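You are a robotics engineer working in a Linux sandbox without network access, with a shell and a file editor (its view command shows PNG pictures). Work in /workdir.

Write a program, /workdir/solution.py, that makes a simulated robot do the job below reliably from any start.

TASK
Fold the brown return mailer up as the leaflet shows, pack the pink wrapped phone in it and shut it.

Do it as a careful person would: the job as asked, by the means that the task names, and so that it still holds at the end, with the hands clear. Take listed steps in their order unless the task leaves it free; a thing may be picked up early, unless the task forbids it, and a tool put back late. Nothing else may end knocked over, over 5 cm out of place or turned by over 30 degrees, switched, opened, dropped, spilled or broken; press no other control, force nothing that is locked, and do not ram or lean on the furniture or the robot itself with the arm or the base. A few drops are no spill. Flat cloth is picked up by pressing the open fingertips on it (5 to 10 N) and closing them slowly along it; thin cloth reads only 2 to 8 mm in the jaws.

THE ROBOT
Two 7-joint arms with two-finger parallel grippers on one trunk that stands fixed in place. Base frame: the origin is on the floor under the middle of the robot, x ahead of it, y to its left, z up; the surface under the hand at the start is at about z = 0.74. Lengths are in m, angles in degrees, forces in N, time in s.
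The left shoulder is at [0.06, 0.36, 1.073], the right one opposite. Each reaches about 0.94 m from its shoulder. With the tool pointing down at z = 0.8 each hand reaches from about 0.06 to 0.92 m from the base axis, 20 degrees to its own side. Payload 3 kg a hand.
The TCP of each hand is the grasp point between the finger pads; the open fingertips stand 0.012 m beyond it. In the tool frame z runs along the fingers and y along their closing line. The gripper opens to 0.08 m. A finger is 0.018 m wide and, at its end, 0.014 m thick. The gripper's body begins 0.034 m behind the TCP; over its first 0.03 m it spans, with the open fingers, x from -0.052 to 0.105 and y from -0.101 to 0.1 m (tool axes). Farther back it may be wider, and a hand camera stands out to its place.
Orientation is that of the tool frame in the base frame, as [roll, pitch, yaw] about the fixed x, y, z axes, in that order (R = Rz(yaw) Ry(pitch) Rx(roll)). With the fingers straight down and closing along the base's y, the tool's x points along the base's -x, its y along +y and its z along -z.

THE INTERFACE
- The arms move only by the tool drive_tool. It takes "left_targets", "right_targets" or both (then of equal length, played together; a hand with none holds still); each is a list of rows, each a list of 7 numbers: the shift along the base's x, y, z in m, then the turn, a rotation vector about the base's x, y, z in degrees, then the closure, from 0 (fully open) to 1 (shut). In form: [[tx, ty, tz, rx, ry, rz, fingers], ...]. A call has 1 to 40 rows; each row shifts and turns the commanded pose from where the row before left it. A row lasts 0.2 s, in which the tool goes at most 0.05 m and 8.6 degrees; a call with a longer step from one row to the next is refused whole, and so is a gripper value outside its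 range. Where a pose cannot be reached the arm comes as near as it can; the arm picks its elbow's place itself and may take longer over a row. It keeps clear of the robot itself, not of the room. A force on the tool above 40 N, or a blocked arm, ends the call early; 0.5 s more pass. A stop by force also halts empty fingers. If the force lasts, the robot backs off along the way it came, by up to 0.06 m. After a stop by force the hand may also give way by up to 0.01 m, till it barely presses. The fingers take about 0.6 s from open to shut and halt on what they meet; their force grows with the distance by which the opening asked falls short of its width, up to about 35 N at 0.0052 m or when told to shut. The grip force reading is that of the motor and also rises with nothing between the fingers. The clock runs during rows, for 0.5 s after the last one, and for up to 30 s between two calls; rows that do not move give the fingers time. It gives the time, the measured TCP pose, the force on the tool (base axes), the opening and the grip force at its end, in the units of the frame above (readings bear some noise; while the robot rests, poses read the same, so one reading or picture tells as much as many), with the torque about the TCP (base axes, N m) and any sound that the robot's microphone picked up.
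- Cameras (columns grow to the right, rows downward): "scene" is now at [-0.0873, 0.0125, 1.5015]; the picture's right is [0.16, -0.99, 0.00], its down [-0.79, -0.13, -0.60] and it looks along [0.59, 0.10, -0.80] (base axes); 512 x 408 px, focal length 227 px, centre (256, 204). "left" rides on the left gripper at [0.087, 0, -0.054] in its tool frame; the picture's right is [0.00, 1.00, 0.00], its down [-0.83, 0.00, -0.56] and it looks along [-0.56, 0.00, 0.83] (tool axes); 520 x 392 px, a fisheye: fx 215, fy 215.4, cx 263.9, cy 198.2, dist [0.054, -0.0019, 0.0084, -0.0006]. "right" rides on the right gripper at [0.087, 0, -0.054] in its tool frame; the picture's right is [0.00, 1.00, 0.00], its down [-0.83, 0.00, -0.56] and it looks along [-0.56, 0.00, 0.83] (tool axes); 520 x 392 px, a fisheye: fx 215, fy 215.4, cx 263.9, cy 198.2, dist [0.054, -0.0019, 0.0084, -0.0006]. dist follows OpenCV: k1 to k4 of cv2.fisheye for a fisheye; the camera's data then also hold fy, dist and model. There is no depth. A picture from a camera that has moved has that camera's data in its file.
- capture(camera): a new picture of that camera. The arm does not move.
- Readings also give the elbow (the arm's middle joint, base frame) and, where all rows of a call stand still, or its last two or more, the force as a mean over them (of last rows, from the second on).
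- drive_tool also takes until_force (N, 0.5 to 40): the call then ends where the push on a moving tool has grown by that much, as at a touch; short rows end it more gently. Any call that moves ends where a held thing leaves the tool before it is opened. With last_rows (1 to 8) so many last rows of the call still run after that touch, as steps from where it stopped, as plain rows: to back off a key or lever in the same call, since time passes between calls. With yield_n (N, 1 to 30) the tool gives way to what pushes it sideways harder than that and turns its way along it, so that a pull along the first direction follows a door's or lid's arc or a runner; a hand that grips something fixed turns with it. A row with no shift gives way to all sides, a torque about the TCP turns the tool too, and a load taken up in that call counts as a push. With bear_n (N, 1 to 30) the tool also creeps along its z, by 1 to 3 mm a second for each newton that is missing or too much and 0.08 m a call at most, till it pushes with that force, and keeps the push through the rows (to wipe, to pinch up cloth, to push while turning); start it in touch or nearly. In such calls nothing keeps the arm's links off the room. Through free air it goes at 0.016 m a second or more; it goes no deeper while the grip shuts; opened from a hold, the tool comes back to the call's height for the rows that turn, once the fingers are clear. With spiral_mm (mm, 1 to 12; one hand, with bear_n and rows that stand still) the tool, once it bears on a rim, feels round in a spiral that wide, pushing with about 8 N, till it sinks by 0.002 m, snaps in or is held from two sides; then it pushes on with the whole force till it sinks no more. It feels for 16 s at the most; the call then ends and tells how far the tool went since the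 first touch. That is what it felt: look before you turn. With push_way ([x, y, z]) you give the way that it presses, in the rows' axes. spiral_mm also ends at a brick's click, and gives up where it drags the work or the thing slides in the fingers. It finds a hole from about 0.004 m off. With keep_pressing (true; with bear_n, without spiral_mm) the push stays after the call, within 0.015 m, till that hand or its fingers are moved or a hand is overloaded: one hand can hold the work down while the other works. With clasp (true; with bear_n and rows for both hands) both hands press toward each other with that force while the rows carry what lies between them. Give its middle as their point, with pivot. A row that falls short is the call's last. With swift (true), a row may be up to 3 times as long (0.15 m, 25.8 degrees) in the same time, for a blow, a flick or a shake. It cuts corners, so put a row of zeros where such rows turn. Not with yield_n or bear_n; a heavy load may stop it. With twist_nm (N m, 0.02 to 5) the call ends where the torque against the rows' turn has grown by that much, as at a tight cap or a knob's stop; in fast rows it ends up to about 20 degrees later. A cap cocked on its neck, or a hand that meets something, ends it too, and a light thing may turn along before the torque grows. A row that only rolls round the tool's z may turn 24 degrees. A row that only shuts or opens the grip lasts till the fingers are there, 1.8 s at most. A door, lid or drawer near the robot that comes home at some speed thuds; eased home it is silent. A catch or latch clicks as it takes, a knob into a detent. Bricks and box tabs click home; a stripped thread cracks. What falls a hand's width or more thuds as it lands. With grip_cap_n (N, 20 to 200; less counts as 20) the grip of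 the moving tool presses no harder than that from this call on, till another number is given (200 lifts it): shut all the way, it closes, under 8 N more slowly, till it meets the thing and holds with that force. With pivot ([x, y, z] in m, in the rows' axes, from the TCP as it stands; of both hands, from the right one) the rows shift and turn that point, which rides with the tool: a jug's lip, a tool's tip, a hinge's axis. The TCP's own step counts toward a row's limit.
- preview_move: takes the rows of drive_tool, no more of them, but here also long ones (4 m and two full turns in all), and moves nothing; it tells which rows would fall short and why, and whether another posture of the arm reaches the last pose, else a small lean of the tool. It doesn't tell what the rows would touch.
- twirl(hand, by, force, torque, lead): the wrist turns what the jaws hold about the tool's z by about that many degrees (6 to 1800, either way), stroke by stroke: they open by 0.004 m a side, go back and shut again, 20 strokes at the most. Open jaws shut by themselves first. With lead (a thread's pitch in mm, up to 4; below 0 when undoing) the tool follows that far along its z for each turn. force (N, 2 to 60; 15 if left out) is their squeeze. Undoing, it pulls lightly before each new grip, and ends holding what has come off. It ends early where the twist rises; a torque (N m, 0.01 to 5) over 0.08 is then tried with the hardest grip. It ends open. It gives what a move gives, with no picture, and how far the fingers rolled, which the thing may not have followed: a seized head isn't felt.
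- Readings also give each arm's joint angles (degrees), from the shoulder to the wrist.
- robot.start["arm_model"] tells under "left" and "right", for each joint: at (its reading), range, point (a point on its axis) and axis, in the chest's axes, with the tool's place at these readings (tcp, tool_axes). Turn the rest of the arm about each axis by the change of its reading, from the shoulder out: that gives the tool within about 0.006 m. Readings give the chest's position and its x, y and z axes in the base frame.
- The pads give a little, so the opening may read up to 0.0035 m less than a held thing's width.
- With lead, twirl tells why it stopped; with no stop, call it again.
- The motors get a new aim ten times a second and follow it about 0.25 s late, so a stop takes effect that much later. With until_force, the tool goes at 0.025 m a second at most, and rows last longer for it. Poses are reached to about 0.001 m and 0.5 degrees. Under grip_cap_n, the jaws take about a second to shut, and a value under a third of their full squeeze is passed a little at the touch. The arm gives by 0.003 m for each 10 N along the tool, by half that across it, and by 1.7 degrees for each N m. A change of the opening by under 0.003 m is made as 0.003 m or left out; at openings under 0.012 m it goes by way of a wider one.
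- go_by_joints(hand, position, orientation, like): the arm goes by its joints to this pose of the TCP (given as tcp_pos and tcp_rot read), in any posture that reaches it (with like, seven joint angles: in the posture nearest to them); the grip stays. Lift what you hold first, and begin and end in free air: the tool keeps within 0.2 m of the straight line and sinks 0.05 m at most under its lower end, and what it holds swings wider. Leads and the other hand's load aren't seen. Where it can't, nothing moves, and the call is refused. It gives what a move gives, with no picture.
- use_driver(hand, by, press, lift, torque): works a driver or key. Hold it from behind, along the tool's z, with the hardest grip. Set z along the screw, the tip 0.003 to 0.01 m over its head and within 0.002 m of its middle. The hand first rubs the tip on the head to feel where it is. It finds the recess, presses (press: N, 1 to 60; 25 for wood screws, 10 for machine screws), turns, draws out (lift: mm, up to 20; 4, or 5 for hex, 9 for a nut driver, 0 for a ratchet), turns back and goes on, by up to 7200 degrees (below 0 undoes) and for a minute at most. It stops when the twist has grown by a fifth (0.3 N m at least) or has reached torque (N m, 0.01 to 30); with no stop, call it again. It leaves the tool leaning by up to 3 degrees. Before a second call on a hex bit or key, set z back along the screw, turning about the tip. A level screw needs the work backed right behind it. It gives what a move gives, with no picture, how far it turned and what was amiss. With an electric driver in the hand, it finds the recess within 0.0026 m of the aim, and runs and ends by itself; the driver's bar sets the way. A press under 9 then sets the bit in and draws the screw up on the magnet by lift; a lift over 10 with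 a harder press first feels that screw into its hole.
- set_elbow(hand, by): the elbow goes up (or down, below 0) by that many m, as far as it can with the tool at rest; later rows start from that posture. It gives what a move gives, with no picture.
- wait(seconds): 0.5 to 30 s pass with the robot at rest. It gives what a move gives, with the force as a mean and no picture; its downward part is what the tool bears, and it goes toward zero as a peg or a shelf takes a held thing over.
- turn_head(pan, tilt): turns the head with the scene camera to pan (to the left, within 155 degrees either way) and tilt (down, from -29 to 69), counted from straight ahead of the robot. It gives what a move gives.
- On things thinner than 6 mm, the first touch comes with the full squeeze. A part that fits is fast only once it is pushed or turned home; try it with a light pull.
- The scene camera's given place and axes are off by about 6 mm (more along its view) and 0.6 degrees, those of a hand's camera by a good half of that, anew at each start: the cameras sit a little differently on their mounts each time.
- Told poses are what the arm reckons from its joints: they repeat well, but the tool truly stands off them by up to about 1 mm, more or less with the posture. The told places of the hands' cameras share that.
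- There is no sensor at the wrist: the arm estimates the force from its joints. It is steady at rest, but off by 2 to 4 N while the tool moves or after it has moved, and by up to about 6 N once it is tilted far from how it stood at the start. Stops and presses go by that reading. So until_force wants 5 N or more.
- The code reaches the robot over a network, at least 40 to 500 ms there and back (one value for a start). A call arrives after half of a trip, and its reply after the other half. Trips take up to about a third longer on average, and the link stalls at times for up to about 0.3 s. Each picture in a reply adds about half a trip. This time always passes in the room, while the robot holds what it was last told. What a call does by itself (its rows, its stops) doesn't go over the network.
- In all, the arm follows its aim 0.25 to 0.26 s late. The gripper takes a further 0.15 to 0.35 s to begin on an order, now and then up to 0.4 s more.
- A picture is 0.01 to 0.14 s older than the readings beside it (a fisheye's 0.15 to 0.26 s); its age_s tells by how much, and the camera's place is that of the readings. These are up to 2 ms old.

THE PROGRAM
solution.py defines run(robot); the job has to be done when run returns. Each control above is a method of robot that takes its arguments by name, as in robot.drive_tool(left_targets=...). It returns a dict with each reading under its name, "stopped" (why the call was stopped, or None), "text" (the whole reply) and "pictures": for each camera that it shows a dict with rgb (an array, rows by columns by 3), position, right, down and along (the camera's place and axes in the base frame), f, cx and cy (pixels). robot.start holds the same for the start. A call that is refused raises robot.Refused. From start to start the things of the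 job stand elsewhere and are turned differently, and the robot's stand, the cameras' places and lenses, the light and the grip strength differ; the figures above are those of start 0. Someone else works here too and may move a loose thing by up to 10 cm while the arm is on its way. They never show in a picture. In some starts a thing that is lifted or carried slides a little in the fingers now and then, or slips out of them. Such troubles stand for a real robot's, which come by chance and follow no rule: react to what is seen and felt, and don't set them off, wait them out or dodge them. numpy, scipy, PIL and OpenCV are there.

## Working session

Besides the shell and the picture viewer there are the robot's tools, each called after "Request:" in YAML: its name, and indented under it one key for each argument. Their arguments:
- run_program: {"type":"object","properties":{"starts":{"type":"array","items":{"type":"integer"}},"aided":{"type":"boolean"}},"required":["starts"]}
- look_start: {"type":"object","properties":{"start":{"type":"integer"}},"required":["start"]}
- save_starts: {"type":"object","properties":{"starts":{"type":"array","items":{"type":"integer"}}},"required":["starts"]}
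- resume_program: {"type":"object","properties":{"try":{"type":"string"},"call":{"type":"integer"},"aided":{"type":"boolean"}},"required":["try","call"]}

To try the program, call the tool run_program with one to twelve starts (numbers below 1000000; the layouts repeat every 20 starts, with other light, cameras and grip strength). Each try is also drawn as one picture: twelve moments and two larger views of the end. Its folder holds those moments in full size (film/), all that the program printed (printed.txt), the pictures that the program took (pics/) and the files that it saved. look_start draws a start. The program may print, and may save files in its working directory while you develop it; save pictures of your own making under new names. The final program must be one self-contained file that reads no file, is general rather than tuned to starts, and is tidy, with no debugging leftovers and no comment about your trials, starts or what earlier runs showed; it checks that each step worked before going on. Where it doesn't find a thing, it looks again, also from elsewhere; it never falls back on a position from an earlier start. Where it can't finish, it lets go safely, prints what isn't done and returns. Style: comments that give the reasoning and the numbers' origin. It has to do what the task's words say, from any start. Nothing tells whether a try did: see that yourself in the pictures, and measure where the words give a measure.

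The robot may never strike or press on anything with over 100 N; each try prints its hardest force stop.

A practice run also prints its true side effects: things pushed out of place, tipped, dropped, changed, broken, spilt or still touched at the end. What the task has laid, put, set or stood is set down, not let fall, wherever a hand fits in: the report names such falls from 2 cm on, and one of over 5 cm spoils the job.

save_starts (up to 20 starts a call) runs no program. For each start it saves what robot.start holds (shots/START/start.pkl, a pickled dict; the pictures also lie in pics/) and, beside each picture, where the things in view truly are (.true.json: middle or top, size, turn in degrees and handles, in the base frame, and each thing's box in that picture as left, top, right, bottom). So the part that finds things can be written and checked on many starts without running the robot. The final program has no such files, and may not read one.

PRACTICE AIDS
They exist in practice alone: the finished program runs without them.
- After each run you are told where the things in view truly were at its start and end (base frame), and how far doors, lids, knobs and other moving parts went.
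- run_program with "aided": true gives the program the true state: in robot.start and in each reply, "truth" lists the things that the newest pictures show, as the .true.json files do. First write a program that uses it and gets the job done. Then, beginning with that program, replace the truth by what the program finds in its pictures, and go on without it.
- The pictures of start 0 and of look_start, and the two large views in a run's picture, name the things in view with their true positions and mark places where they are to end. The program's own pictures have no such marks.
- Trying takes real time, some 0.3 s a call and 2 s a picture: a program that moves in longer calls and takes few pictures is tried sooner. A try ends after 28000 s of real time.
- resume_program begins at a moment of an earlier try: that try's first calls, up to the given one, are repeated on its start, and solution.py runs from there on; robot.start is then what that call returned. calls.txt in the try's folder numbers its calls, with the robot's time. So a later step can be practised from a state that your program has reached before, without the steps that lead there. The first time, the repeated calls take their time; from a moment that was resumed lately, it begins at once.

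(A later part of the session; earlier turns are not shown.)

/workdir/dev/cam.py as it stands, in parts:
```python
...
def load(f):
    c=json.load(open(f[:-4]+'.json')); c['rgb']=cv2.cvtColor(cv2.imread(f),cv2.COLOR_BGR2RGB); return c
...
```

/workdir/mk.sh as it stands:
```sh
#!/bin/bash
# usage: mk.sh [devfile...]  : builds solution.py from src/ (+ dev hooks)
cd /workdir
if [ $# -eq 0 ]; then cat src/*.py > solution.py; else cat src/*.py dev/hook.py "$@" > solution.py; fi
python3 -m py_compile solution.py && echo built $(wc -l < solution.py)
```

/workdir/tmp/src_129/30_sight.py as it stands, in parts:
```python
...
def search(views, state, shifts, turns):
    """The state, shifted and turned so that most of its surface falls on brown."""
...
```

Request:
run_program:
  starts: [206,208,203]
  aided: true

```text
start 206: the program ran to its end; ended at 676 s after 375 calls; force stops 0; side effects: none; picture: runs/130_start206/film.png
truly, at the start (base frame, m): brown return mailer middle [0.395, 0.112, 0.741], turned -115.0 degrees; pink wrapped phone middle [0.407, -0.13, 0.751], turned 29.0 degrees; brown return mailer inside top [0.399, 0.11, 0.743], turned -115.0 degrees; brown return mailer left inner wall middle [0.465, 0.263, 0.741], turned to 0.0 degrees (shut 90.0, open 0.0); brown return mailer left back ear middle [0.508, 0.183, 0.741], turned to 0.0 degrees (shut 90.0, open 0.0); brown return mailer left wall top middle [0.454, 0.24, 0.741], turned to 0.0 degrees (shut 90.0, open 0.0); brown return mailer left outer wall middle [0.444, 0.217, 0.741], turned to -0.0 degrees (shut 90.0, open 0.0); leaflet middle [0.776, 0.212, 0.873], turned -90.0 degrees; brown return mailer left lid wing middle [0.571, 0.138, 0.741], turned to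 0.0 degrees (shut 90.0, open 0.0); brown return mailer right lid wing middle [0.489, -0.039, 0.741], turned to 0.0 degrees (shut 90.0, open 0.0); brown return mailer tuck flap middle [0.591, 0.021, 0.741], turned to -0.0 degrees (shut 90.0, open 0.0); brown return mailer left front ear middle [0.376, 0.244, 0.741], turned to -0.0 degrees (shut 90.0, open 0.0); brown return mailer lid middle [0.528, 0.05, 0.741], turned to -0.0 degrees (shut 90.0, open 0.0); brown return mailer back wall middle [0.463, 0.081, 0.741], turned to -0.0 degrees (shut 90.0, open 0.0); red front shell middle [0.464, -0.268, 0.751], turned -90.0 degrees; brown return mailer right back ear middle [0.414, -0.02, 0.741], turned to 0.0 degrees (shut 90.0, open 0.0)
truly, at the end (base frame, m): brown return mailer middle [0.478, 0.142, 0.741], turned -89.0 degrees; pink wrapped phone middle [0.48, 0.138, 0.754], turned 90.0 degrees; brown return mailer inside top [0.482, 0.142, 0.743], turned -89.0 degrees; brown return mailer left lid wing middle [0.557, 0.241, 0.83], turned to -0.6 degrees (shut 90.0, open 0.0); brown return mailer right lid wing middle [0.56, 0.045, 0.83], turned to -0.4 degrees (shut 90.0, open 0.0); brown return mailer right wall top middle [0.48, 0.052, 0.787], turned to 88.9 degrees (shut 90.0, open 0.0); brown return mailer left wall top middle [0.477, 0.232, 0.787], turned to 90.5 degrees (shut 90.0, open 0.0); brown return mailer tuck flap middle [0.594, 0.143, 0.887], turned to 0.8 degrees (shut 90.0, open 0.0); brown return mailer right outer wall middle [0.48, 0.048, 0.764], turned to 89.3 degrees (shut 90.0, open 0.0); brown return mailer left outer wall middle [0.477, 0.235, 0.764], turned to 89.3 degrees (shut 90.0, open 0.0); brown return mailer right inner wall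 middle [0.48, 0.055, 0.765], turned to 90.2 degrees (shut 90.0, open 0.0); brown return mailer left inner wall middle [0.477, 0.228, 0.765], turned to 88.6 degrees (shut 90.0, open 0.0); brown return mailer lid middle [0.557, 0.143, 0.829], turned to -31.7 degrees (shut 90.0, open 0.0); brown return mailer back wall middle [0.53, 0.143, 0.764], turned to 89.1 degrees (shut 90.0, open 0.0); brown return mailer front wall middle [0.426, 0.141, 0.764], turned to 89.0 degrees (shut 90.0, open 0.0); leaflet middle [0.776, 0.212, 0.873], turned -90.0 degrees
truly, parts that move: brown return mailer left inner wall turns from 90 (shut) to 0 (open) degrees: 0 at the start, 0 to 107.6 on the way, 88.6 at the end; brown return mailer left back ear turns from 90 (shut) to 0 (open) degrees: 0 at the start, -26.9 to 161.3 on the way, 89.4 at the end; brown return mailer left wall top turns from 90 (shut) to 0 (open) degrees: 0 at the start, -0.2 to 99.2 on the way, 90.5 at the end; brown return mailer left outer wall turns from 90 (shut) to 0 (open) degrees: -0 at the start, -0.9 to 90.6 on the way, 89.3 at the end; brown return mailer left lid wing turns from 90 (shut) to 0 (open) degrees: 0 at the start, -0.6 to 0 on the way, -0.6 at the end; brown return mailer right lid wing turns from 90 (shut) to 0 (open) degrees: 0 at the start, -0.4 to 0.1 on the way, -0.4 at the end; brown return mailer tuck flap turns from 90 (shut) to 0 (open) degrees: -0 at the start, -0 to 1.5 on the way, 0.8 at the end; brown return mailer left front ear turns from 90 (shut) to 0 (open) degrees: -0 at the start, -27.9 to 169 on the way, 89.4 at the end
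  spots ['450,110', '475,140', '430,90'] tab 740.2,740.7
 2:n51 395,112,-114   ; 2:n76 458,40,-24   ; 2:n97 451,108,1   ; 3:n128 452,111,0   fwall=88/88; 4:n157 452,110,0   bwall=83/88; 5:n182 480,140,-90   ; 6:n221 481,140,-90   ; 7:n252 481,140,-90   ; 8:n296 480,140,-90   Rtop=90/89; 9:n343 478,142,-89   Ltop=90/90; 10:n375 478,142,-89   ;

start 208: the program ran to its end; ended at 687 s after 381 calls; force stops 0; side effects: none; picture: runs/130_start208/film.png
truly, at the start (base frame, m): brown return mailer middle [0.449, 0.175, 0.741], turned -54.0 degrees; pink wrapped phone middle [0.614, -0.053, 0.751], turned 10.0 degrees; brown return mailer inside top [0.453, 0.178, 0.743], turned -54.0 degrees; brown return mailer left lid wing middle [0.513, 0.341, 0.741], turned to 0.0 degrees (shut 90.0, open 0.0); brown return mailer left back ear middle [0.443, 0.308, 0.741], turned to 0.0 degrees (shut 90.0, open 0.0); brown return mailer lid middle [0.568, 0.261, 0.741], turned to -0.0 degrees (shut 90.0, open 0.0); brown return mailer tuck flap middle [0.624, 0.301, 0.741], turned to -0.0 degrees (shut 90.0, open 0.0); red front shell middle [0.564, -0.268, 0.751], turned -90.0 degrees; brown return mailer left wall top middle [0.367, 0.29, 0.741], turned to 0.0 degrees (shut 90.0, open 0.0); brown return mailer left inner wall middle [0.352, 0.311, 0.741], turned to 0.0 degrees (shut 90.0, open 0.0); brown return mailer left outer wall middle [0.382, 0.269, 0.741], turned to -0.0 degrees (shut 90.0, open 0.0); brown return mailer back wall middle [0.51, 0.219, 0.741], turned to -0.0 degrees (shut 90.0, open 0.0); brown return mailer right inner wall middle [0.547, 0.04, 0.741], turned to 0.0 degrees (shut 90.0, open 0.0); white keypad middle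 [0.424, -0.268, 0.756], turned -90.0 degrees; green keypad board middle [0.564, -0.353, 0.754], turned -90.0 degrees; brown return mailer right wall top middle [0.532, 0.06, 0.741], turned to 0.0 degrees (shut 90.0, open 0.0)
truly, at the end (base frame, m): brown return mailer middle [0.474, 0.141, 0.741], turned -89.0 degrees; pink wrapped phone middle [0.475, 0.138, 0.754], turned 90.0 degrees; brown return mailer inside top [0.478, 0.141, 0.743], turned -89.0 degrees; brown return mailer left lid wing middle [0.553, 0.24, 0.83], turned to -0.4 degrees (shut 90.0, open 0.0); brown return mailer right lid wing middle [0.555, 0.044, 0.83], turned to -0.0 degrees (shut 90.0, open 0.0); brown return mailer left wall top middle [0.473, 0.231, 0.786], turned to 93.9 degrees (shut 90.0, open 0.0); brown return mailer right wall top middle [0.475, 0.051, 0.787], turned to 90.1 degrees (shut 90.0, open 0.0); brown return mailer tuck flap middle [0.59, 0.142, 0.887], turned to 1.1 degrees (shut 90.0, open 0.0); brown return mailer left outer wall middle [0.473, 0.234, 0.764], turned to 89.4 degrees (shut 90.0, open 0.0); brown return mailer left inner wall middle [0.473, 0.227, 0.764], turned to 85.2 degrees (shut 90.0, open 0.0); brown return mailer right outer wall middle [0.475, 0.047, 0.764], turned to 89.3 degrees (shut 90.0, open 0.0); brown return mailer right inner wall middle [0.475, 0.054, 0.765], turned to 89.0 degrees (shut 90.0, open 0.0); brown return mailer lid middle [0.553, 0.142, 0.829], turned to -31.5 degrees (shut 90.0, open 0.0); brown return mailer back wall middle [0.526, 0.141, 0.764], turned to 89.1 degrees (shut 90.0, open 0.0); brown return mailer front wall middle [0.422, 0.14, 0.764], turned to 89.0 degrees (shut 90.0, open 0.0); white keypad middle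 [0.424, -0.268, 0.756], turned -90.0 degrees
truly, parts that move: brown return mailer left lid wing turns from 90 (shut) to 0 (open) degrees: 0 at the start, -0.5 to 0.3 on the way, -0.4 at the end; brown return mailer left back ear turns from 90 (shut) to 0 (open) degrees: 0 at the start, -27.8 to 164.4 on the way, 89.4 at the end; brown return mailer lid turns from 90 (shut) to 0 (open) degrees: -0 at the start, -61.5 to 7.9 on the way, -31.5 at the end; brown return mailer tuck flap turns from 90 (shut) to 0 (open) degrees: -0 at the start, -0 to 1.4 on the way, 1.1 at the end; brown return mailer left wall top turns from 90 (shut) to 0 (open) degrees: 0 at the start, -0.2 to 99.3 on the way, 93.9 at the end; brown return mailer left inner wall turns from 90 (shut) to 0 (open) degrees: 0 at the start, 0 to 108 on the way, 85.2 at the end; brown return mailer left outer wall turns from 90 (shut) to 0 (open) degrees: -0 at the start, -0.9 to 90.6 on the way, 89.4 at the end; brown return mailer back wall turns from 90 (shut) to 0 (open) degrees: -0 at the start, -0 to 147.8 on the way, 89.1 at the end
  spots ['460,110', '475,140', '430,90'] tab 739.7,739.8
 2:n52 449,175,-54   ; 2:n77 474,163,-26   ; 2:n100 461,112,1   ; 3:n131 462,116,0   fwall=87/87; 4:n163 461,116,0   bwall=86/88; 5:n188 477,140,-90   ; 6:n227 477,140,-90   ; 7:n260 477,140,-89   ; 8:n305 476,140,-90   Rtop=90/90; 9:n350 474,141,-89   Ltop=90/94; 10:n381 472,141,-89   ;

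start 203: the program ran to its end; ended at 618 s after 373 calls; force stops 0; side effects: none; picture: runs/130_start203/film.png
truly, at the start (base frame, m): brown return mailer middle [0.469, 0.141, 0.741], turned -39.0 degrees; pink wrapped phone middle [0.502, -0.094, 0.751], turned 8.0 degrees; brown return mailer inside top [0.472, 0.144, 0.743], turned -39.0 degrees; brown return mailer left lid wing middle [0.488, 0.317, 0.741], turned to 0.0 degrees (shut 90.0, open 0.0); brown return mailer left back ear middle [0.429, 0.268, 0.741], turned to 0.0 degrees (shut 90.0, open 0.0); brown return mailer left outer wall middle [0.38, 0.214, 0.741], turned to -0.0 degrees (shut 90.0, open 0.0); brown return mailer left wall top middle [0.36, 0.23, 0.741], turned to 0.0 degrees (shut 90.0, open 0.0); brown return mailer lid middle [0.562, 0.254, 0.741], turned to -0.0 degrees (shut 90.0, open 0.0); brown return mailer back wall middle [0.516, 0.198, 0.741], turned to -0.0 degrees (shut 90.0, open 0.0); brown return mailer left inner wall middle [0.34, 0.246, 0.741], turned to 0.0 degrees (shut 90.0, open 0.0); brown return mailer tuck flap middle [0.606, 0.307, 0.741], turned to -0.0 degrees (shut 90.0, open 0.0); brown return mailer left front ear middle [0.337, 0.155, 0.741], turned to -0.0 degrees (shut 90.0, open 0.0); brown return mailer right lid wing middle [0.639, 0.193, 0.741], turned to 0.0 degrees (shut 90.0, open 0.0); brown return mailer front wall middle [0.423, 0.083, 0.741], turned to 0.0 degrees (shut 90.0, open 0.0); brown return mailer right back ear middle [0.602, 0.126, 0.741], turned to 0.0 degrees (shut 90.0, open 0.0); white keypad middle [0.424, -0.218, 0.756], turned -90.0 degrees
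truly, at the end (base frame, m): brown return mailer middle [0.465, 0.193, 0.741], turned -89.0 degrees; pink wrapped phone middle [0.466, 0.191, 0.754], turned 90.0 degrees; brown return mailer inside top [0.469, 0.193, 0.743], turned -89.0 degrees; brown return mailer left lid wing middle [0.543, 0.291, 0.83], turned to -0.5 degrees (shut 90.0, open 0.0); brown return mailer right lid wing middle [0.545, 0.096, 0.83], turned to -0.3 degrees (shut 90.0, open 0.0); brown return mailer left wall top middle [0.464, 0.283, 0.786], turned to 91.1 degrees (shut 90.0, open 0.0); brown return mailer right wall top middle [0.466, 0.103, 0.787], turned to 89.7 degrees (shut 90.0, open 0.0); brown return mailer tuck flap middle [0.58, 0.194, 0.887], turned to 0.9 degrees (shut 90.0, open 0.0); brown return mailer left outer wall middle [0.464, 0.286, 0.764], turned to 89.3 degrees (shut 90.0, open 0.0); brown return mailer right outer wall middle [0.466, 0.099, 0.764], turned to 89.3 degrees (shut 90.0, open 0.0); brown return mailer left inner wall middle [0.464, 0.279, 0.765], turned to 87.9 degrees (shut 90.0, open 0.0); brown return mailer right inner wall middle [0.466, 0.106, 0.765], turned to 89.4 degrees (shut 90.0, open 0.0); brown return mailer lid middle [0.543, 0.194, 0.829], turned to -31.1 degrees (shut 90.0, open 0.0); brown return mailer back wall middle [0.517, 0.193, 0.764], turned to 89.1 degrees (shut 90.0, open 0.0); brown return mailer front wall middle [0.413, 0.192, 0.764], turned to 89.0 degrees (shut 90.0, open 0.0); white keypad middle [0.424, -0.218, 0.756], turned -90.0 degrees
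truly, parts that move: brown return mailer left lid wing turns from 90 (shut) to 0 (open) degrees: 0 at the start, -0.5 to 0.1 on the way, -0.5 at the end; brown return mailer left back ear turns from 90 (shut) to 0 (open) degrees: 0 at the start, -26 to 161.8 on the way, 89.4 at the end; brown return mailer left outer wall turns from 90 (shut) to 0 (open) degrees: -0 at the start, -0.7 to 90.5 on the way, 89.3 at the end; brown return mailer left wall top turns from 90 (shut) to 0 (open) degrees: 0 at the start, -0.2 to 99.4 on the way, 91.1 at the end; brown return mailer lid turns from 90 (shut) to 0 (open) degrees: -0 at the start, -61.5 to 7.6 on the way, -31.1 at the end; brown return mailer back wall turns from 90 (shut) to 0 (open) degrees: -0 at the start, -0 to 146.9 on the way, 89.1 at the end; brown return mailer left inner wall turns from 90 (shut) to 0 (open) degrees: 0 at the start, 0 to 98.7 on the way, 87.9 at the end; brown return mailer tuck flap turns from 90 (shut) to 0 (open) degrees: -0 at the start, -0 to 1.4 on the way, 0.9 at the end
  spots ['460,110', '465,190', '430,120'] tab 740.2,739.9
 2:n53 469,141,-39   ; 2:n76 486,135,-25   ; 2:n99 465,111,2   ; 3:n129 467,115,2   fwall=87/87; 4:n158 467,115,2   bwall=86/87; 5:n183 467,191,-90   ; 6:n220 468,191,-90   ; 7:n251 468,191,-90   ; 8:n302 467,192,-90   Rtop=90/90; 9:n342 465,193,-90   Ltop=90/91; 10:n373 464,193,-89   ;
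```

```bash
cd /workdir; for s in 203 206; do echo == $s; sed -n '34,75p' runs/129_start$s/calls.txt | awk '{printf "%s:%s:%s ", $1,$2,substr($4,1,4)}'; echo; ls runs/129_start$s/pics | grep png | sed -n 1,40p | tr '\n' ' '; echo; done; echo == 208; sed -n '335,420p' runs/129_start208/calls.txt | awk '{printf "%s:%s:%s ", $1,$2,substr($4,1,4)}'
```

```text
== 203
34:42.6:capt 35:46.3:go_b 36:47.3:go_b 37:48.8:driv 38:50.4:driv 39:50.4:capt 40:52.7:driv 41:54.4:driv 42:55.8:driv 43:58.5:driv 44:59.5:go_b 45:60.5:go_b 46:62.6:driv 47:64.8:driv 48:64.8:capt 49:65.0:capt 50:65.0:capt 51:68.6:go_b 52:69.6:go_b 53:71.8:driv 54:72.8:go_b 55:73.8:go_b 56:76.0:driv 57:77.5:driv 58:77.6:capt 59:79.9:driv 60:82.0:driv 61:83.3:driv 62:86.3:driv 63:88.0:driv 64:89.6:driv 65:91.1:driv 66:92.3:go_b 67:93.3:go_b 68:95.1:driv 69:97.2:driv 70:99.4:driv 71:99.4:capt 72:99.5:capt 73:99.7:capt 74:104.2:driv 75:105.4:go_b 
000_left.png 000_right.png 000_scene.png 005_scene.png 006_left.png 007_right.png 013_scene.png 014_left.png 015_right.png 038_scene.png 039_left.png 040_right.png 046_right.png 058_scene.png 059_left.png 060_right.png 070_right.png 086_scene.png 087_left.png 088_right.png 095_scene.png 096_left.png 097_right.png 106_scene.png 107_left.png 108_right.png 120_scene.png 121_left.png 122_right.png 130_scene.png 131_left.png 132_right.png 143_scene.png 144_left.png 145_right.png 166_scene.png 167_left.png 168_right.png 182_scene.png 183_left.png 
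== 206
34:49.2:driv 35:49.4:capt 36:51.7:driv 37:53.4:driv 38:54.8:driv 39:55.7:driv 40:58.9:driv 41:60.4:driv 42:63.0:driv 43:64.1:go_b 44:65.2:go_b 45:67.4:driv 46:68.8:go_b 47:71.1:driv 48:71.2:capt 49:71.4:capt 50:71.7:capt 51:77.1:driv 52:78.8:driv 53:79.0:capt 54:81.3:driv 55:83.0:driv 56:84.5:driv 57:87.5:driv 58:89.3:driv 59:90.8:driv 60:92.4:driv 61:93.6:go_b 62:94.8:go_b 63:96.6:driv 64:98.4:driv 65:100.3:driv 66:100.4:capt 67:100.6:capt 68:100.9:capt 69:105.5:driv 70:106.5:go_b 71:107.6:go_b 72:109.1:go_b 73:111.3:driv 74:112.3:go_b 75:113.5:go_b 
000_left.png 000_right.png 000_scene.png 005_scene.png 006_left.png 007_right.png 013_scene.png 014_left.png 015_right.png 035_scene.png 036_left.png 037_right.png 042_right.png 059_scene.png 060_left.png 061_right.png 065_right.png 082_scene.png 083_left.png 084_right.png 097_scene.png 098_left.png 099_right.png 111_scene.png 112_left.png 113_right.png 123_scene.png 124_left.png 125_right.png 135_scene.png 136_left.png 137_right.png 148_scene.png 149_left.png 150_right.png 170_scene.png 171_left.png 172_right.png 184_scene.png 185_left.png 
== 208
335:612.4:driv 336:614.5:driv 337:616.1:driv 338:618.4:driv 339:620.0:driv 340:621.9:driv 341:623.4:driv 342:626.1:driv 343:627.6:driv 344:629.5:driv 345:630.7:driv 346:631.9:go_b 347:633.1:go_b 348:635.0:driv 349:637.2:driv 350:639.5:driv 351:639.7:capt 352:640.0:capt 353:640.3:capt 354:642.4:go_b 355:643.6:go_b 356:645.5:driv 357:647.1:driv 358:647.3:capt 359:647.7:capt 360:648.0:capt 361:649.6:driv 362:651.5:driv 363:653.8:driv 364:656.1:driv 365:658.0:driv 366:658.2:capt 367:660.7:driv 368:662.9:driv 369:664.3:driv 370:666.4:driv 371:668.0:driv 372:670.9:driv 373:672.6:driv 374:675.3:driv 375:678.0:driv 376:678.2:capt 377:678.5:capt 378:678.8:capt 379:681.1:driv 380:682.9:driv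 381:683.1:capt 382:683.4:capt 383:683.7:capt 384:685.4:driv 385:687.2:driv 386:689.6:driv 387:691.9:driv 388:693.6:driv 389:693.7:capt 390:695.5:driv 391:697.3:driv 392:699.0:driv 393:699.2:capt 394:701.6:driv 395:703.7:driv 396:705.2:driv 397:712.5:driv 398:714.2:driv 399:716.6:driv 400:718.3:driv 401:718.5:capt 402:722.1:driv 403:723.8:driv 404:725.7:driv 405:727.1:go_b 406:728.4:go_b 407:730.1:driv 408:731.8:driv 409:732.1:capt 410:732.5:capt 411:732.8:capt 412:735.4:driv 413:736.7:go_b 414:738.8:driv 415:740.7:driv 416:742.3:driv 417:743.6:go_b 418:743.8:capt 419:744.0:capt 420:744.4:capt 
```

```bash
cd /workdir; python3 - <<'E'
from PIL import Image
import glob,json,re
def pics(s):
    return sorted(glob.glob(f'runs/129_start{s}/pics/*_right.png'))
L=pics(208); 
ts=[(p,json.load(open(p[:-3]+'json'))) for p in L]
print(ts[5][1].keys())
single=[p for p in L if not glob.glob(p.replace(re.search(r'(\d+)_right',p).group(0),'%03d_left'%(int(re.search(r'(\d+)_right',p).group(1))-1)))]
print(single)
sel=[]
for s in (203,206,208):
    L=pics(s); single=[p for p in L[1:] if not glob.glob(p.replace(re.search(r'(\d+)_right',p).group(0),'%03d_left'%(int(re.search(r'(\d+)_right',p).group(1))-1)))]
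    print(s,[p[-13:-10] for p in single]); sel.append(single)
W=Image.new('RGB',(5*390,3*294))
for r,row in enumerate(sel):
    for c,p in enumerate(row[:5]): W.paste(Image.open(p).resize((390,294)),(c*390,r*294))
W.save('tmp/v.png')
E
```

```text
dict_keys(['position', 'right', 'down', 'along', 'f', 'cx', 'cy', 'fy', 'dist', 'model', 'age_s'])
['runs/129_start208/pics/000_right.png', 'runs/129_start208/pics/046_right.png', 'runs/129_start208/pics/051_right.png', 'runs/129_start208/pics/056_right.png', 'runs/129_start208/pics/408_right.png', 'runs/129_start208/pics/431_right.png', 'runs/129_start208/pics/435_right.png', 'runs/129_start208/pics/443_right.png']
203 ['046', '070', '411', '419']
206 ['042', '065', '415', '438', '442', '450']
208 ['046', '051', '056', '408', '431', '435', '443']
```

View /workdir/tmp/v.png

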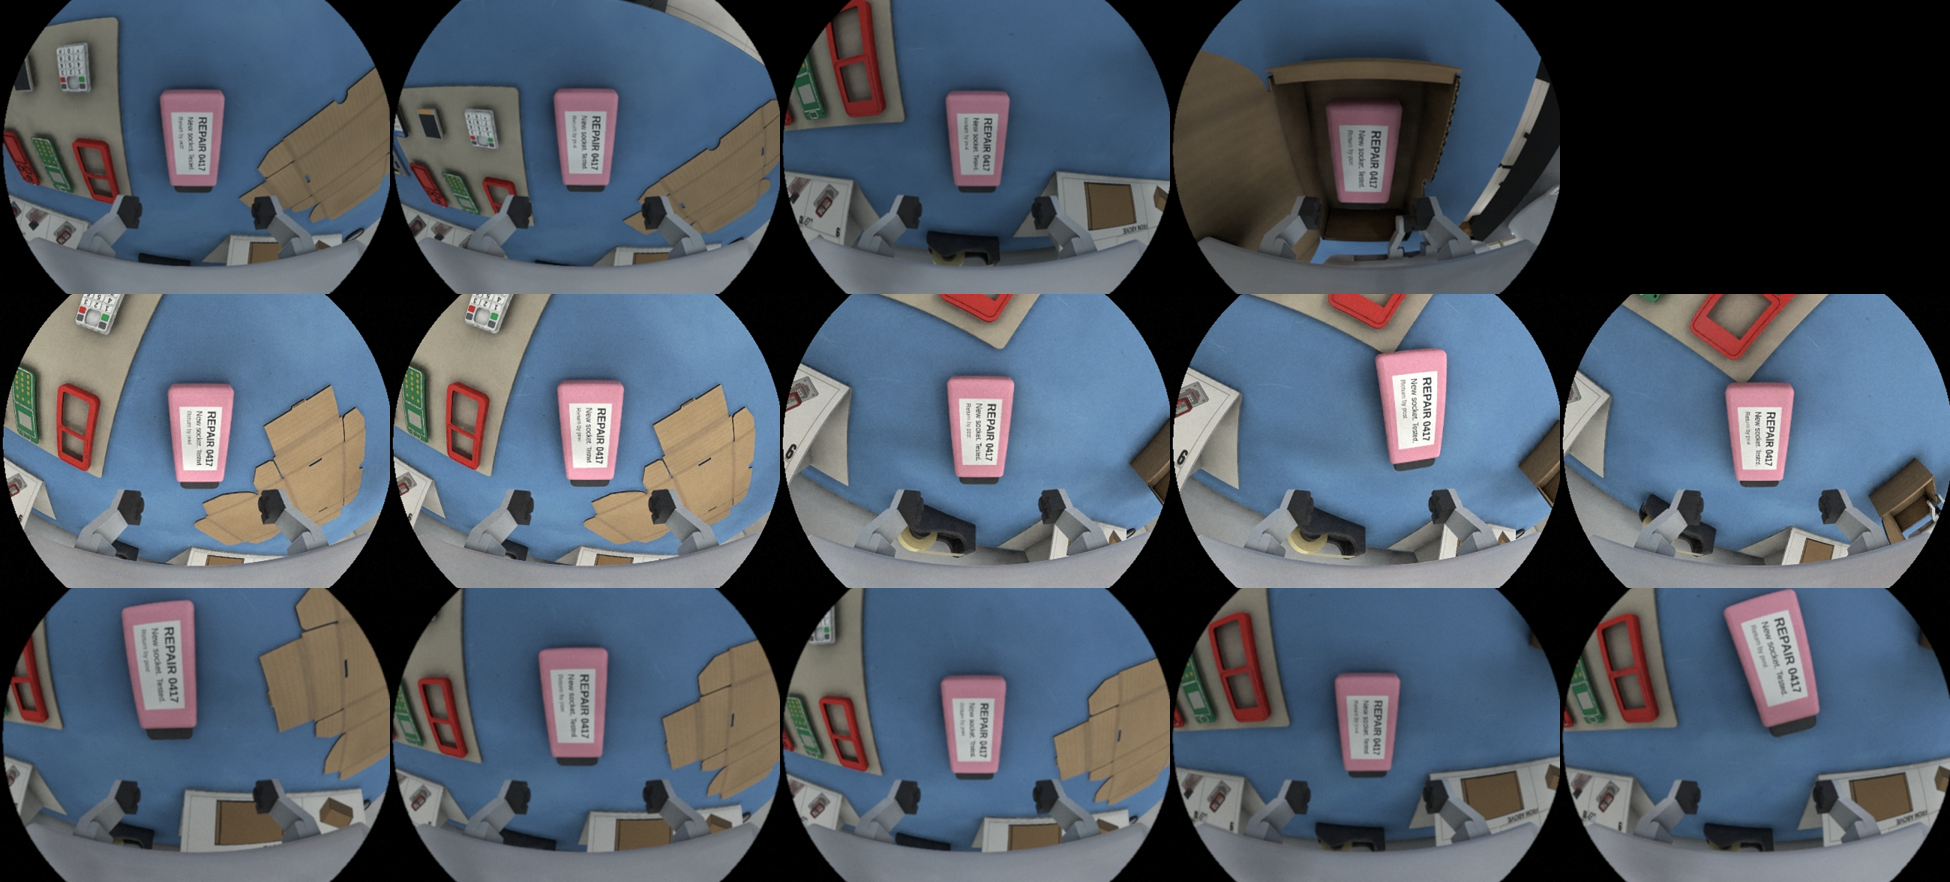

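```bash
cd /workdir; ./mk.sh; cmp solution.py tmp/solution_129.py && echo same
```

```text
built 2083
same
```

Request:
run_program:
  starts: [210,211,212,213,214,215,216,217,218,219]

```text
start 210: the program ran to its end; ended at 771 s after 477 calls; force stops 0; side effects: none; picture: runs/131_start210/film.png
truly, at the start (base frame, m): brown return mailer middle [0.405, 0.091, 0.741], turned 21.0 degrees; pink wrapped phone middle [0.396, -0.156, 0.751], turned -97.0 degrees; brown return mailer inside top [0.404, 0.095, 0.743], turned 21.0 degrees; leaflet middle [0.734, 0.088, 0.873], turned -88.0 degrees; brown return mailer right inner wall middle [0.561, 0.152, 0.741], turned to 0.0 degrees (shut 90.0, open 0.0); brown return mailer right back ear middle [0.483, 0.199, 0.741], turned to 0.0 degrees (shut 90.0, open 0.0); magnifying glass middle [0.76, 0.41, 0.749], turned -173.0 degrees; brown return mailer right lid wing middle [0.442, 0.265, 0.741], turned to 0.0 degrees (shut 90.0, open 0.0); brown return mailer right wall top middle [0.537, 0.143, 0.741], turned to 0.0 degrees (shut 90.0, open 0.0); tape dispenser middle [0.81, -0.28, 0.776], turned -98.0 degrees; brown return mailer right outer wall middle [0.513, 0.133, 0.741], turned to -0.0 degrees (shut 90.0, open 0.0); brown return mailer right front ear middle [0.536, 0.064, 0.741], turned to -0.0 degrees (shut 90.0, open 0.0); brown return mailer lid middle [0.352, 0.227, 0.741], turned to -0.0 degrees (shut 90.0, open 0.0); brown return mailer back wall middle [0.378, 0.16, 0.741], turned to -0.0 degrees (shut 90.0, open 0.0); red front shell middle [0.464, -0.368, 0.751], turned -90.0 degrees; brown return mailer tuck flap middle [0.327, 0.291, 0.741], turned to -0.0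 degrees (shut 90.0, open 0.0)
truly, at the end (base frame, m): brown return mailer left wall top middle [0.378, 0.181, 0.786], turned to 90.7 degrees (shut 90.0, open 0.0); brown return mailer right wall top middle [0.371, 0.001, 0.786], turned to 93.3 degrees (shut 90.0, open 0.0); brown return mailer left lid wing middle [0.377, 0.172, 0.769], turned to 95.3 degrees (shut 90.0, open 0.0); brown return mailer left outer wall middle [0.378, 0.185, 0.764], turned to 89.4 degrees (shut 90.0, open 0.0); brown return mailer right lid wing middle [0.371, 0.01, 0.769], turned to 94.2 degrees (shut 90.0, open 0.0); brown return mailer right outer wall middle [0.371, -0.002, 0.764], turned to 89.4 degrees (shut 90.0, open 0.0); brown return mailer left inner wall middle [0.378, 0.178, 0.765], turned to 88.3 degrees (shut 90.0, open 0.0); brown return mailer right inner wall middle [0.371, 0.005, 0.764], turned to 85.7 degrees (shut 90.0, open 0.0); brown return mailer lid middle [0.375, 0.091, 0.785], turned to 90.0 degrees (shut 90.0, open 0.0); brown return mailer back wall middle [0.425, 0.089, 0.764], turned to 91.6 degrees (shut 90.0, open 0.0); brown return mailer front wall middle [0.323, 0.093, 0.764], turned to 88.9 degrees (shut 90.0, open 0.0); red front shell middle [0.464, -0.368, 0.751], turned -90.0 degrees; white keypad middle [0.324, -0.368, 0.756], turned -90.0 degrees; leaflet middle [0.734, 0.088, 0.873], turned -88.0 degrees; magnifying glass middle [0.76, 0.41, 0.749], turned -173.0 degrees; green keypad board middle [0.464, -0.453, 0.754], turned -90.0 degrees
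truly, parts that move: brown return mailer right inner wall turns from 90 (shut) to 0 (open) degrees: 0 at the start, 0 to 101.7 on the way, 85.7 at the end; brown return mailer right back ear turns from 90 (shut) to 0 (open) degrees: 0 at the start, -26.9 to 159.5 on the way, 89.4 at the end; brown return mailer right lid wing turns from 90 (shut) to 0 (open) degrees: 0 at the start, 0 to 161 on the way, 94.2 at the end; brown return mailer right wall top turns from 90 (shut) to 0 (open) degrees: 0 at the start, 0 to 98.7 on the way, 93.3 at the end; brown return mailer right outer wall turns from 90 (shut) to 0 (open) degrees: -0 at the start, -0 to 90.6 on the way, 89.4 at the end; brown return mailer right front ear turns from 90 (shut) to 0 (open) degrees: -0 at the start, -27.3 to 169.1 on the way, 89.4 at the end; brown return mailer lid turns from 90 (shut) to 0 (open) degrees: -0 at the start, -64.2 to 90 on the way, 90 at the end; brown return mailer back wall turns from 90 (shut) to 0 (open) degrees: -0 at the start, -0 to 147.2 on the way, 91.6 at the end
The mailer is folded, with the phone in it, and shut.

start 211: the program ran to its end; ended at 52 s after 38 calls; force stops 0; side effects: none; picture: runs/131_start211/film.png
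truly, at the start (base frame, m): brown return mailer middle [0.435, -0.022, 0.741], turned -21.0 degrees; pink wrapped phone middle [0.513, -0.213, 0.751], turned 150.0 degrees; brown return mailer inside top [0.436, -0.018, 0.743], turned -21.0 degrees; leaflet middle [0.789, 0.041, 0.873], turned -91.0 degrees; brown return mailer right lid wing middle [0.578, 0.082, 0.741], turned to 0.0 degrees (shut 90.0, open 0.0); brown return mailer tuck flap middle [0.511, 0.18, 0.741], turned to -0.0 degrees (shut 90.0, open 0.0); brown return mailer lid middle [0.486, 0.115, 0.741], turned to -0.0 degrees (shut 90.0, open 0.0); brown return mailer right back ear middle [0.565, 0.007, 0.741], turned to 0.0 degrees (shut 90.0, open 0.0); brown return mailer back wall middle [0.461, 0.048, 0.741], turned to -0.0 degrees (shut 90.0, open 0.0); red front shell middle [0.514, -0.368, 0.751], turned -90.0 degrees; green keypad board middle [0.514, -0.453, 0.754], turned -90.0 degrees; brown return mailer right wall top middle [0.568, -0.072, 0.741], turned to 0.0 degrees (shut 90.0, open 0.0); brown return mailer right outer wall middle [0.543, -0.063, 0.741], turned to -0.0 degrees (shut 90.0, open 0.0); brown return mailer right inner wall middle [0.591, -0.081, 0.741], turned to 0.0 degrees (shut 90.0, open 0.0); brown return mailer left lid wing middle [0.395, 0.151, 0.741], turned to 0.0 degrees (shut 90.0, open 0.0); large parts board middle [0.457, -0.453, 0.746], turned -90.0 degrees
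truly, at the end (base frame, m): brown return mailer middle [0.435, -0.022, 0.741], turned -21.0 degrees; pink wrapped phone middle [0.513, -0.213, 0.751], turned 150.0 degrees; brown return mailer inside top [0.436, -0.018, 0.743], turned -21.0 degrees; brown return mailer left lid wing middle [0.395, 0.151, 0.741], turned to 0.0 degrees (shut 90.0, open 0.0); brown return mailer front wall middle [0.409, -0.091, 0.741], turned to 0.0 degrees (shut 90.0, open 0.0); brown return mailer tuck flap middle [0.511, 0.18, 0.741], turned to -0.0 degrees (shut 90.0, open 0.0); brown return mailer right front ear middle [0.514, -0.129, 0.741], turned to -0.0 degrees (shut 90.0, open 0.0); brown return mailer lid middle [0.486, 0.115, 0.741], turned to -0.0 degrees (shut 90.0, open 0.0); brown return mailer right outer wall middle [0.543, -0.063, 0.741], turned to -0.0 degrees (shut 90.0, open 0.0); brown return mailer left back ear middle [0.356, 0.086, 0.741], turned to 0.0 degrees (shut 90.0, open 0.0); brown return mailer back wall middle [0.461, 0.048, 0.741], turned to -0.0 degrees (shut 90.0, open 0.0); brown return mailer right wall top middle [0.568, -0.072, 0.741], turned to 0.0 degrees (shut 90.0, open 0.0); brown return mailer right inner wall middle [0.591, -0.081, 0.741], turned to 0.0 degrees (shut 90.0, open 0.0); brown return mailer right lid wing middle [0.578, 0.082, 0.741], turned to 0.0 degrees (shut 90.0, open 0.0); brown return mailer left front ear middle [0.305, -0.05, 0.741], turned to -0.0 degrees (shut 90.0, open 0.0); brown return mailer right back ear middle [0.565, 0.007, 0.741], turned to 0.0 degrees (shut 90.0, open 0.0)
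truly, parts that move: brown return mailer right lid wing turns from 90 (shut) to 0 (open) degrees: 0 at the start, 0 to 0 on the way, 0 at the end; brown return mailer tuck flap turns from 90 (shut) to 0 (open) degrees: -0 at the start, -0 to -0 on the way, -0 at the end; brown return mailer lid turns from 90 (shut) to 0 (open) degrees: -0 at the start, -0 to -0 on the way, -0 at the end; brown return mailer right back ear turns from 90 (shut) to 0 (open) degrees: 0 at the start, 0 to 0 on the way, 0 at the end; brown return mailer back wall turns from 90 (shut) to 0 (open) degrees: -0 at the start, -0 to -0 on the way, -0 at the end; brown return mailer right wall top turns from 90 (shut) to 0 (open) degrees: 0 at the start, 0 to 0 on the way, 0 at the end; brown return mailer right outer wall turns from 90 (shut) to 0 (open) degrees: -0 at the start, -0 to -0 on the way, -0 at the end; brown return mailer right inner wall turns from 90 (shut) to 0 (open) degrees: 0 at the start, 0 to 0 on the way, 0 at the end
Trying again to find the mailer and the phone: the table is not in the picture
Trying again to find the mailer and the phone: the table is not in the picture
Trying again to find the mailer and the phone: the table is not in the picture
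Trying again to find the mailer and the phone: the table is not in the picture
Not done: could not find the mailer and the phone (it does not work after several tries), nor do the steps after it.

start 212: the program ran to its end; ended at 983 s after 521 calls; force stops 0; side effects: none; picture: runs/131_start212/film.png
truly, at the start (base frame, m): brown return mailer middle [0.493, 0.055, 0.741], turned -28.0 degrees; pink wrapped phone middle [0.404, -0.122, 0.751], turned -21.0 degrees; brown return mailer inside top [0.495, 0.059, 0.743], turned -28.0 degrees; red front shell middle [0.564, -0.368, 0.751], turned -90.0 degrees; brown return mailer left lid wing middle [0.477, 0.232, 0.741], turned to 0.0 degrees (shut 90.0, open 0.0); green keypad board middle [0.564, -0.453, 0.754], turned -90.0 degrees; brown return mailer left back ear middle [0.429, 0.172, 0.741], turned to 0.0 degrees (shut 90.0, open 0.0); brown return mailer lid middle [0.562, 0.184, 0.741], turned to -0.0 degrees (shut 90.0, open 0.0); brown return mailer back wall middle [0.528, 0.121, 0.741], turned to -0.0 degrees (shut 90.0, open 0.0); brown return mailer tuck flap middle [0.595, 0.245, 0.741], turned to -0.0 degrees (shut 90.0, open 0.0); white keypad middle [0.424, -0.368, 0.756], turned -90.0 degrees; brown return mailer left outer wall middle [0.391, 0.11, 0.741], turned to -0.0 degrees (shut 90.0, open 0.0); brown return mailer left wall top middle [0.368, 0.123, 0.741], turned to 0.0 degrees (shut 90.0, open 0.0); large parts board middle [0.506, -0.454, 0.746], turned -90.0 degrees; brown return mailer left inner wall middle [0.346, 0.134, 0.741], turned to 0.0 degrees (shut 90.0, open 0.0); brown return mailer right front ear middle [0.557, -0.062, 0.741],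 turned to -0.0 degrees (shut 90.0, open 0.0)
truly, at the end (base frame, m): brown return mailer right wall top middle [0.415, 0.003, 0.787], turned to 89.2 degrees (shut 90.0, open 0.0); brown return mailer left wall top middle [0.416, 0.184, 0.786], turned to 93.7 degrees (shut 90.0, open 0.0); brown return mailer right outer wall middle [0.415, 0.0, 0.764], turned to 89.4 degrees (shut 90.0, open 0.0); brown return mailer right lid wing middle [0.415, 0.013, 0.769], turned to 95.2 degrees (shut 90.0, open 0.0); brown return mailer left lid wing middle [0.415, 0.174, 0.769], turned to 95.3 degrees (shut 90.0, open 0.0); brown return mailer left outer wall middle [0.416, 0.187, 0.764], turned to 89.4 degrees (shut 90.0, open 0.0); brown return mailer right inner wall middle [0.415, 0.007, 0.765], turned to 89.9 degrees (shut 90.0, open 0.0); brown return mailer lid middle [0.416, 0.093, 0.785], turned to 90.3 degrees (shut 90.0, open 0.0); brown return mailer back wall middle [0.467, 0.093, 0.764], turned to 91.6 degrees (shut 90.0, open 0.0); brown return mailer front wall middle [0.364, 0.093, 0.764], turned to 88.9 degrees (shut 90.0, open 0.0); white keypad middle [0.424, -0.368, 0.756], turned -90.0 degrees; red front shell middle [0.564, -0.368, 0.751], turned -90.0 degrees; small display middle [0.424, -0.453, 0.755], turned -90.0 degrees
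truly, parts that move: brown return mailer left lid wing turns from 90 (shut) to 0 (open) degrees: 0 at the start, -0.3 to 159.9 on the way, 95.3 at the end; brown return mailer left back ear turns from 90 (shut) to 0 (open) degrees: 0 at the start, -24.8 to 162.2 on the way, 89.4 at the end; brown return mailer lid turns from 90 (shut) to 0 (open) degrees: -0 at the start, -64 to 90.3 on the way, 90.3 at the end; brown return mailer back wall turns from 90 (shut) to 0 (open) degrees: -0 at the start, -0 to 146.5 on the way, 91.6 at the end; brown return mailer tuck flap turns from 90 (shut) to 0 (open) degrees: -0 at the start, -0 to 119.9 on the way, 89.2 at the end; brown return mailer left outer wall turns from 90 (shut) to 0 (open) degrees: -0 at the start, -0.7 to 90.6 on the way, 89.4 at the end; brown return mailer left wall top turns from 90 (shut) to 0 (open) degrees: 0 at the start, -0.2 to 99.3 on the way, 93.7 at the end; brown return mailer left inner wall turns from 90 (shut) to 0 (open) degrees: 0 at the start, 0 to 108 on the way, 85.3 at the end
The mailer is folded, with the phone in it, and shut.

start 213: the program ran to its end; ended at 928 s after 528 calls; force stops 1, the hardest at 40 N; side effects: none; picture: runs/131_start213/film.png
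truly, at the start (base frame, m): brown return mailer middle [0.504, 0.242, 0.741], turned -57.0 degrees; pink wrapped phone middle [0.4, -0.144, 0.751], turned 35.0 degrees; brown return mailer inside top [0.507, 0.244, 0.743], turned -57.0 degrees; brown return mailer left lid wing middle [0.575, 0.405, 0.741], turned to 0.0 degrees (shut 90.0, open 0.0); brown return mailer left back ear middle [0.504, 0.376, 0.741], turned to 0.0 degrees (shut 90.0, open 0.0); brown return mailer lid middle [0.627, 0.322, 0.741], turned to -0.0 degrees (shut 90.0, open 0.0); brown return mailer left wall top middle [0.427, 0.361, 0.741], turned to 0.0 degrees (shut 90.0, open 0.0); brown return mailer left outer wall middle [0.441, 0.34, 0.741], turned to -0.0 degrees (shut 90.0, open 0.0); brown return mailer left inner wall middle [0.413, 0.382, 0.741], turned to 0.0 degrees (shut 90.0, open 0.0); brown return mailer back wall middle [0.566, 0.283, 0.741], turned to -0.0 degrees (shut 90.0, open 0.0); brown return mailer tuck flap middle [0.685, 0.359, 0.741], turned to -0.0 degrees (shut 90.0, open 0.0); brown return mailer left front ear middle [0.382, 0.297, 0.741], turned to -0.0 degrees (shut 90.0, open 0.0); brown return mailer right front ear middle [0.504, 0.109, 0.741], turned to -0.0 degrees (shut 90.0, open 0.0); brown return mailer right inner wall middle [0.595, 0.102, 0.741], turned to 0.0 degrees (shut 90.0, open 0.0); brown return mailer right wall top middle [0.581, 0.123, 0.741], turned to 0.0 degrees (shut 90.0, open 0.0); brown return mailer right lid wing middle [0.681, 0.241, 0.741], turned to 0.0 degrees (shut 90.0, open 0.0)
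truly, at the end (base frame, m): brown return mailer right wall top middle [0.412, 0.001, 0.787], turned to 86.4 degrees (shut 90.0, open 0.0); brown return mailer left wall top middle [0.415, 0.182, 0.786], turned to 93.8 degrees (shut 90.0, open 0.0); brown return mailer right outer wall middle [0.412, -0.002, 0.764], turned to 89.4 degrees (shut 90.0, open 0.0); brown return mailer left outer wall middle [0.415, 0.185, 0.764], turned to 89.4 degrees (shut 90.0, open 0.0); brown return mailer right lid wing middle [0.411, 0.011, 0.768], turned to 94.9 degrees (shut 90.0, open 0.0); brown return mailer left lid wing middle [0.414, 0.172, 0.768], turned to 94.9 degrees (shut 90.0, open 0.0); brown return mailer right inner wall middle [0.412, 0.005, 0.765], turned to 92.7 degrees (shut 90.0, open 0.0); brown return mailer left inner wall middle [0.415, 0.178, 0.764], turned to 85.3 degrees (shut 90.0, open 0.0); brown return mailer lid middle [0.414, 0.092, 0.784], turned to 91.2 degrees (shut 90.0, open 0.0); brown return mailer back wall middle [0.464, 0.091, 0.764], turned to 91.5 degrees (shut 90.0, open 0.0); brown return mailer front wall middle [0.361, 0.092, 0.764], turned to 89.1 degrees (shut 90.0, open 0.0); white keypad middle [0.424, -0.318, 0.756], turned -90.0 degrees; red front shell middle [0.564, -0.318, 0.751], turned -90.0 degrees; small display middle [0.424, -0.403, 0.755], turned -90.0 degrees; large parts board middle [0.507, -0.403, 0.746], turned -90.0 degrees; green keypad board middle [0.564, -0.403, 0.754], turned -90.0 degrees
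truly, parts that move: brown return mailer left lid wing turns from 90 (shut) to 0 (open) degrees: 0 at the start, -0.5 to 158.7 on the way, 94.9 at the end; brown return mailer left back ear turns from 90 (shut) to 0 (open) degrees: 0 at the start, -27.2 to 161.9 on the way, 89.4 at the end; brown return mailer lid turns from 90 (shut) to 0 (open) degrees: -0 at the start, -63.6 to 91.2 on the way, 91.2 at the end; brown return mailer left wall top turns from 90 (shut) to 0 (open) degrees: 0 at the start, -0.1 to 99.3 on the way, 93.8 at the end; brown return mailer left outer wall turns from 90 (shut) to 0 (open) degrees: -0 at the start, -0.5 to 90.6 on the way, 89.4 at the end; brown return mailer left inner wall turns from 90 (shut) to 0 (open) degrees: 0 at the start, 0 to 108.1 on the way, 85.3 at the end; brown return mailer back wall turns from 90 (shut) to 0 (open) degrees: -0 at the start, -0 to 147.3 on the way, 91.5 at the end; brown return mailer tuck flap turns from 90 (shut) to 0 (open) degrees: -0 at the start, -0.2 to 119 on the way, 88.2 at the end
Trying again to raise the front wall: stopped in row 19 (left hand): the force on the tool passed its limit at 40 N (the readings are from after the stop); the commanded pose is now the measured one
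The mailer is folded, with the phone in it, and shut.

start 214: the program ran to its end; ended at 912 s after 517 calls; force stops 0; side effects: none; picture: runs/131_start214/film.png
truly, at the start (base frame, m): brown return mailer middle [0.422, 0.246, 0.741], turned -151.0 degrees; pink wrapped phone middle [0.46, -0.082, 0.751], turned -178.0 degrees; brown return mailer inside top [0.424, 0.242, 0.743], turned -151.0 degrees; brown return mailer left front ear middle [0.485, 0.364, 0.741], turned to -0.0 degrees (shut 90.0, open 0.0); brown return mailer front wall middle [0.387, 0.31, 0.741], turned to 0.0 degrees (shut 90.0, open 0.0); brown return mailer left outer wall middle [0.524, 0.302, 0.741], turned to -0.0 degrees (shut 90.0, open 0.0); brown return mailer left wall top middle [0.546, 0.315, 0.741], turned to 0.0 degrees (shut 90.0, open 0.0); brown return mailer left inner wall middle [0.568, 0.327, 0.741], turned to 0.0 degrees (shut 90.0, open 0.0); brown return mailer right front ear middle [0.289, 0.255, 0.741], turned to -0.0 degrees (shut 90.0, open 0.0); brown return mailer right lid wing middle [0.409, 0.069, 0.741], turned to 0.0 degrees (shut 90.0, open 0.0); brown return mailer left back ear middle [0.556, 0.237, 0.741], turned to 0.0 degrees (shut 90.0, open 0.0); brown return mailer back wall middle [0.459, 0.181, 0.741], turned to -0.0 degrees (shut 90.0, open 0.0); brown return mailer right outer wall middle [0.321, 0.189, 0.741], turned to -0.0 degrees (shut 90.0, open 0.0); brown return mailer tuck flap middle [0.527, 0.058, 0.741], turned to -0.0 degrees (shut 90.0, open 0.0); brown return mailer right back ear middle [0.36, 0.128, 0.741], turned to 0.0 degrees (shut 90.0, open 0.0); brown return mailer lid middle [0.494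, 0.118, 0.741], turned to -0.0 degrees (shut 90.0, open 0.0)
truly, at the end (base frame, m): brown return mailer inside top [0.354, 0.078, 0.743], turned -93.0 degrees; brown return mailer left wall top middle [0.355, 0.168, 0.786], turned to 93.4 degrees (shut 90.0, open 0.0); brown return mailer right wall top middle [0.345, -0.012, 0.786], turned to 93.4 degrees (shut 90.0, open 0.0); brown return mailer left outer wall middle [0.355, 0.172, 0.764], turned to 89.4 degrees (shut 90.0, open 0.0); brown return mailer left lid wing middle [0.354, 0.159, 0.768], turned to 93.5 degrees (shut 90.0, open 0.0); brown return mailer right outer wall middle [0.345, -0.015, 0.764], turned to 89.4 degrees (shut 90.0, open 0.0); brown return mailer right lid wing middle [0.345, -0.002, 0.768], turned to 94.8 degrees (shut 90.0, open 0.0); brown return mailer left inner wall middle [0.354, 0.165, 0.764], turned to 85.6 degrees (shut 90.0, open 0.0); brown return mailer right inner wall middle [0.345, -0.008, 0.764], turned to 85.6 degrees (shut 90.0, open 0.0); brown return mailer lid middle [0.35, 0.078, 0.784], turned to 91.1 degrees (shut 90.0, open 0.0); brown return mailer back wall middle [0.401, 0.076, 0.764], turned to 91.5 degrees (shut 90.0, open 0.0); brown return mailer front wall middle [0.298, 0.081, 0.764], turned to 89.0 degrees (shut 90.0, open 0.0); white keypad middle [0.324, -0.318, 0.756], turned -90.0 degrees; red front shell middle [0.464, -0.318, 0.751], turned -90.0 degrees; leaflet middle [0.706, 0.124, 0.873], turned -89.0 degrees; green keypad board middle [0.464, -0.403, 0.754], turned -90.0 degrees
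truly, parts that move: brown return mailer left front ear turns from 90 (shut) to 0 (open) degrees: -0 at the start, -27.9 to 168.1 on the way, 89.4 at the end; brown return mailer front wall turns from 90 (shut) to 0 (open) degrees: 0 at the start, 0 to 146.3 on the way, 89 at the end; brown return mailer left outer wall turns from 90 (shut) to 0 (open) degrees: -0 at the start, -0.9 to 90.5 on the way, 89.4 at the end; brown return mailer left wall top turns from 90 (shut) to 0 (open) degrees: 0 at the start, -0.3 to 99.3 on the way, 93.4 at the end; brown return mailer left inner wall turns from 90 (shut) to 0 (open) degrees: 0 at the start, 0 to 99.1 on the way, 85.6 at the end; brown return mailer right front ear turns from 90 (shut) to 0 (open) degrees: -0 at the start, -27.9 to 166.1 on the way, 89.4 at the end; brown return mailer right lid wing turns from 90 (shut) to 0 (open) degrees: 0 at the start, 0 to 157.8 on the way, 94.8 at the end; brown return mailer left back ear turns from 90 (shut) to 0 (open) degrees: 0 at the start, -27.8 to 162.9 on the way, 89.4 at the end
The mailer is folded, with the phone in it, and shut.

start 215: the program ran to its end; ended at 805 s after 486 calls; force stops 0; side effects: none; picture: runs/131_start215/film.png
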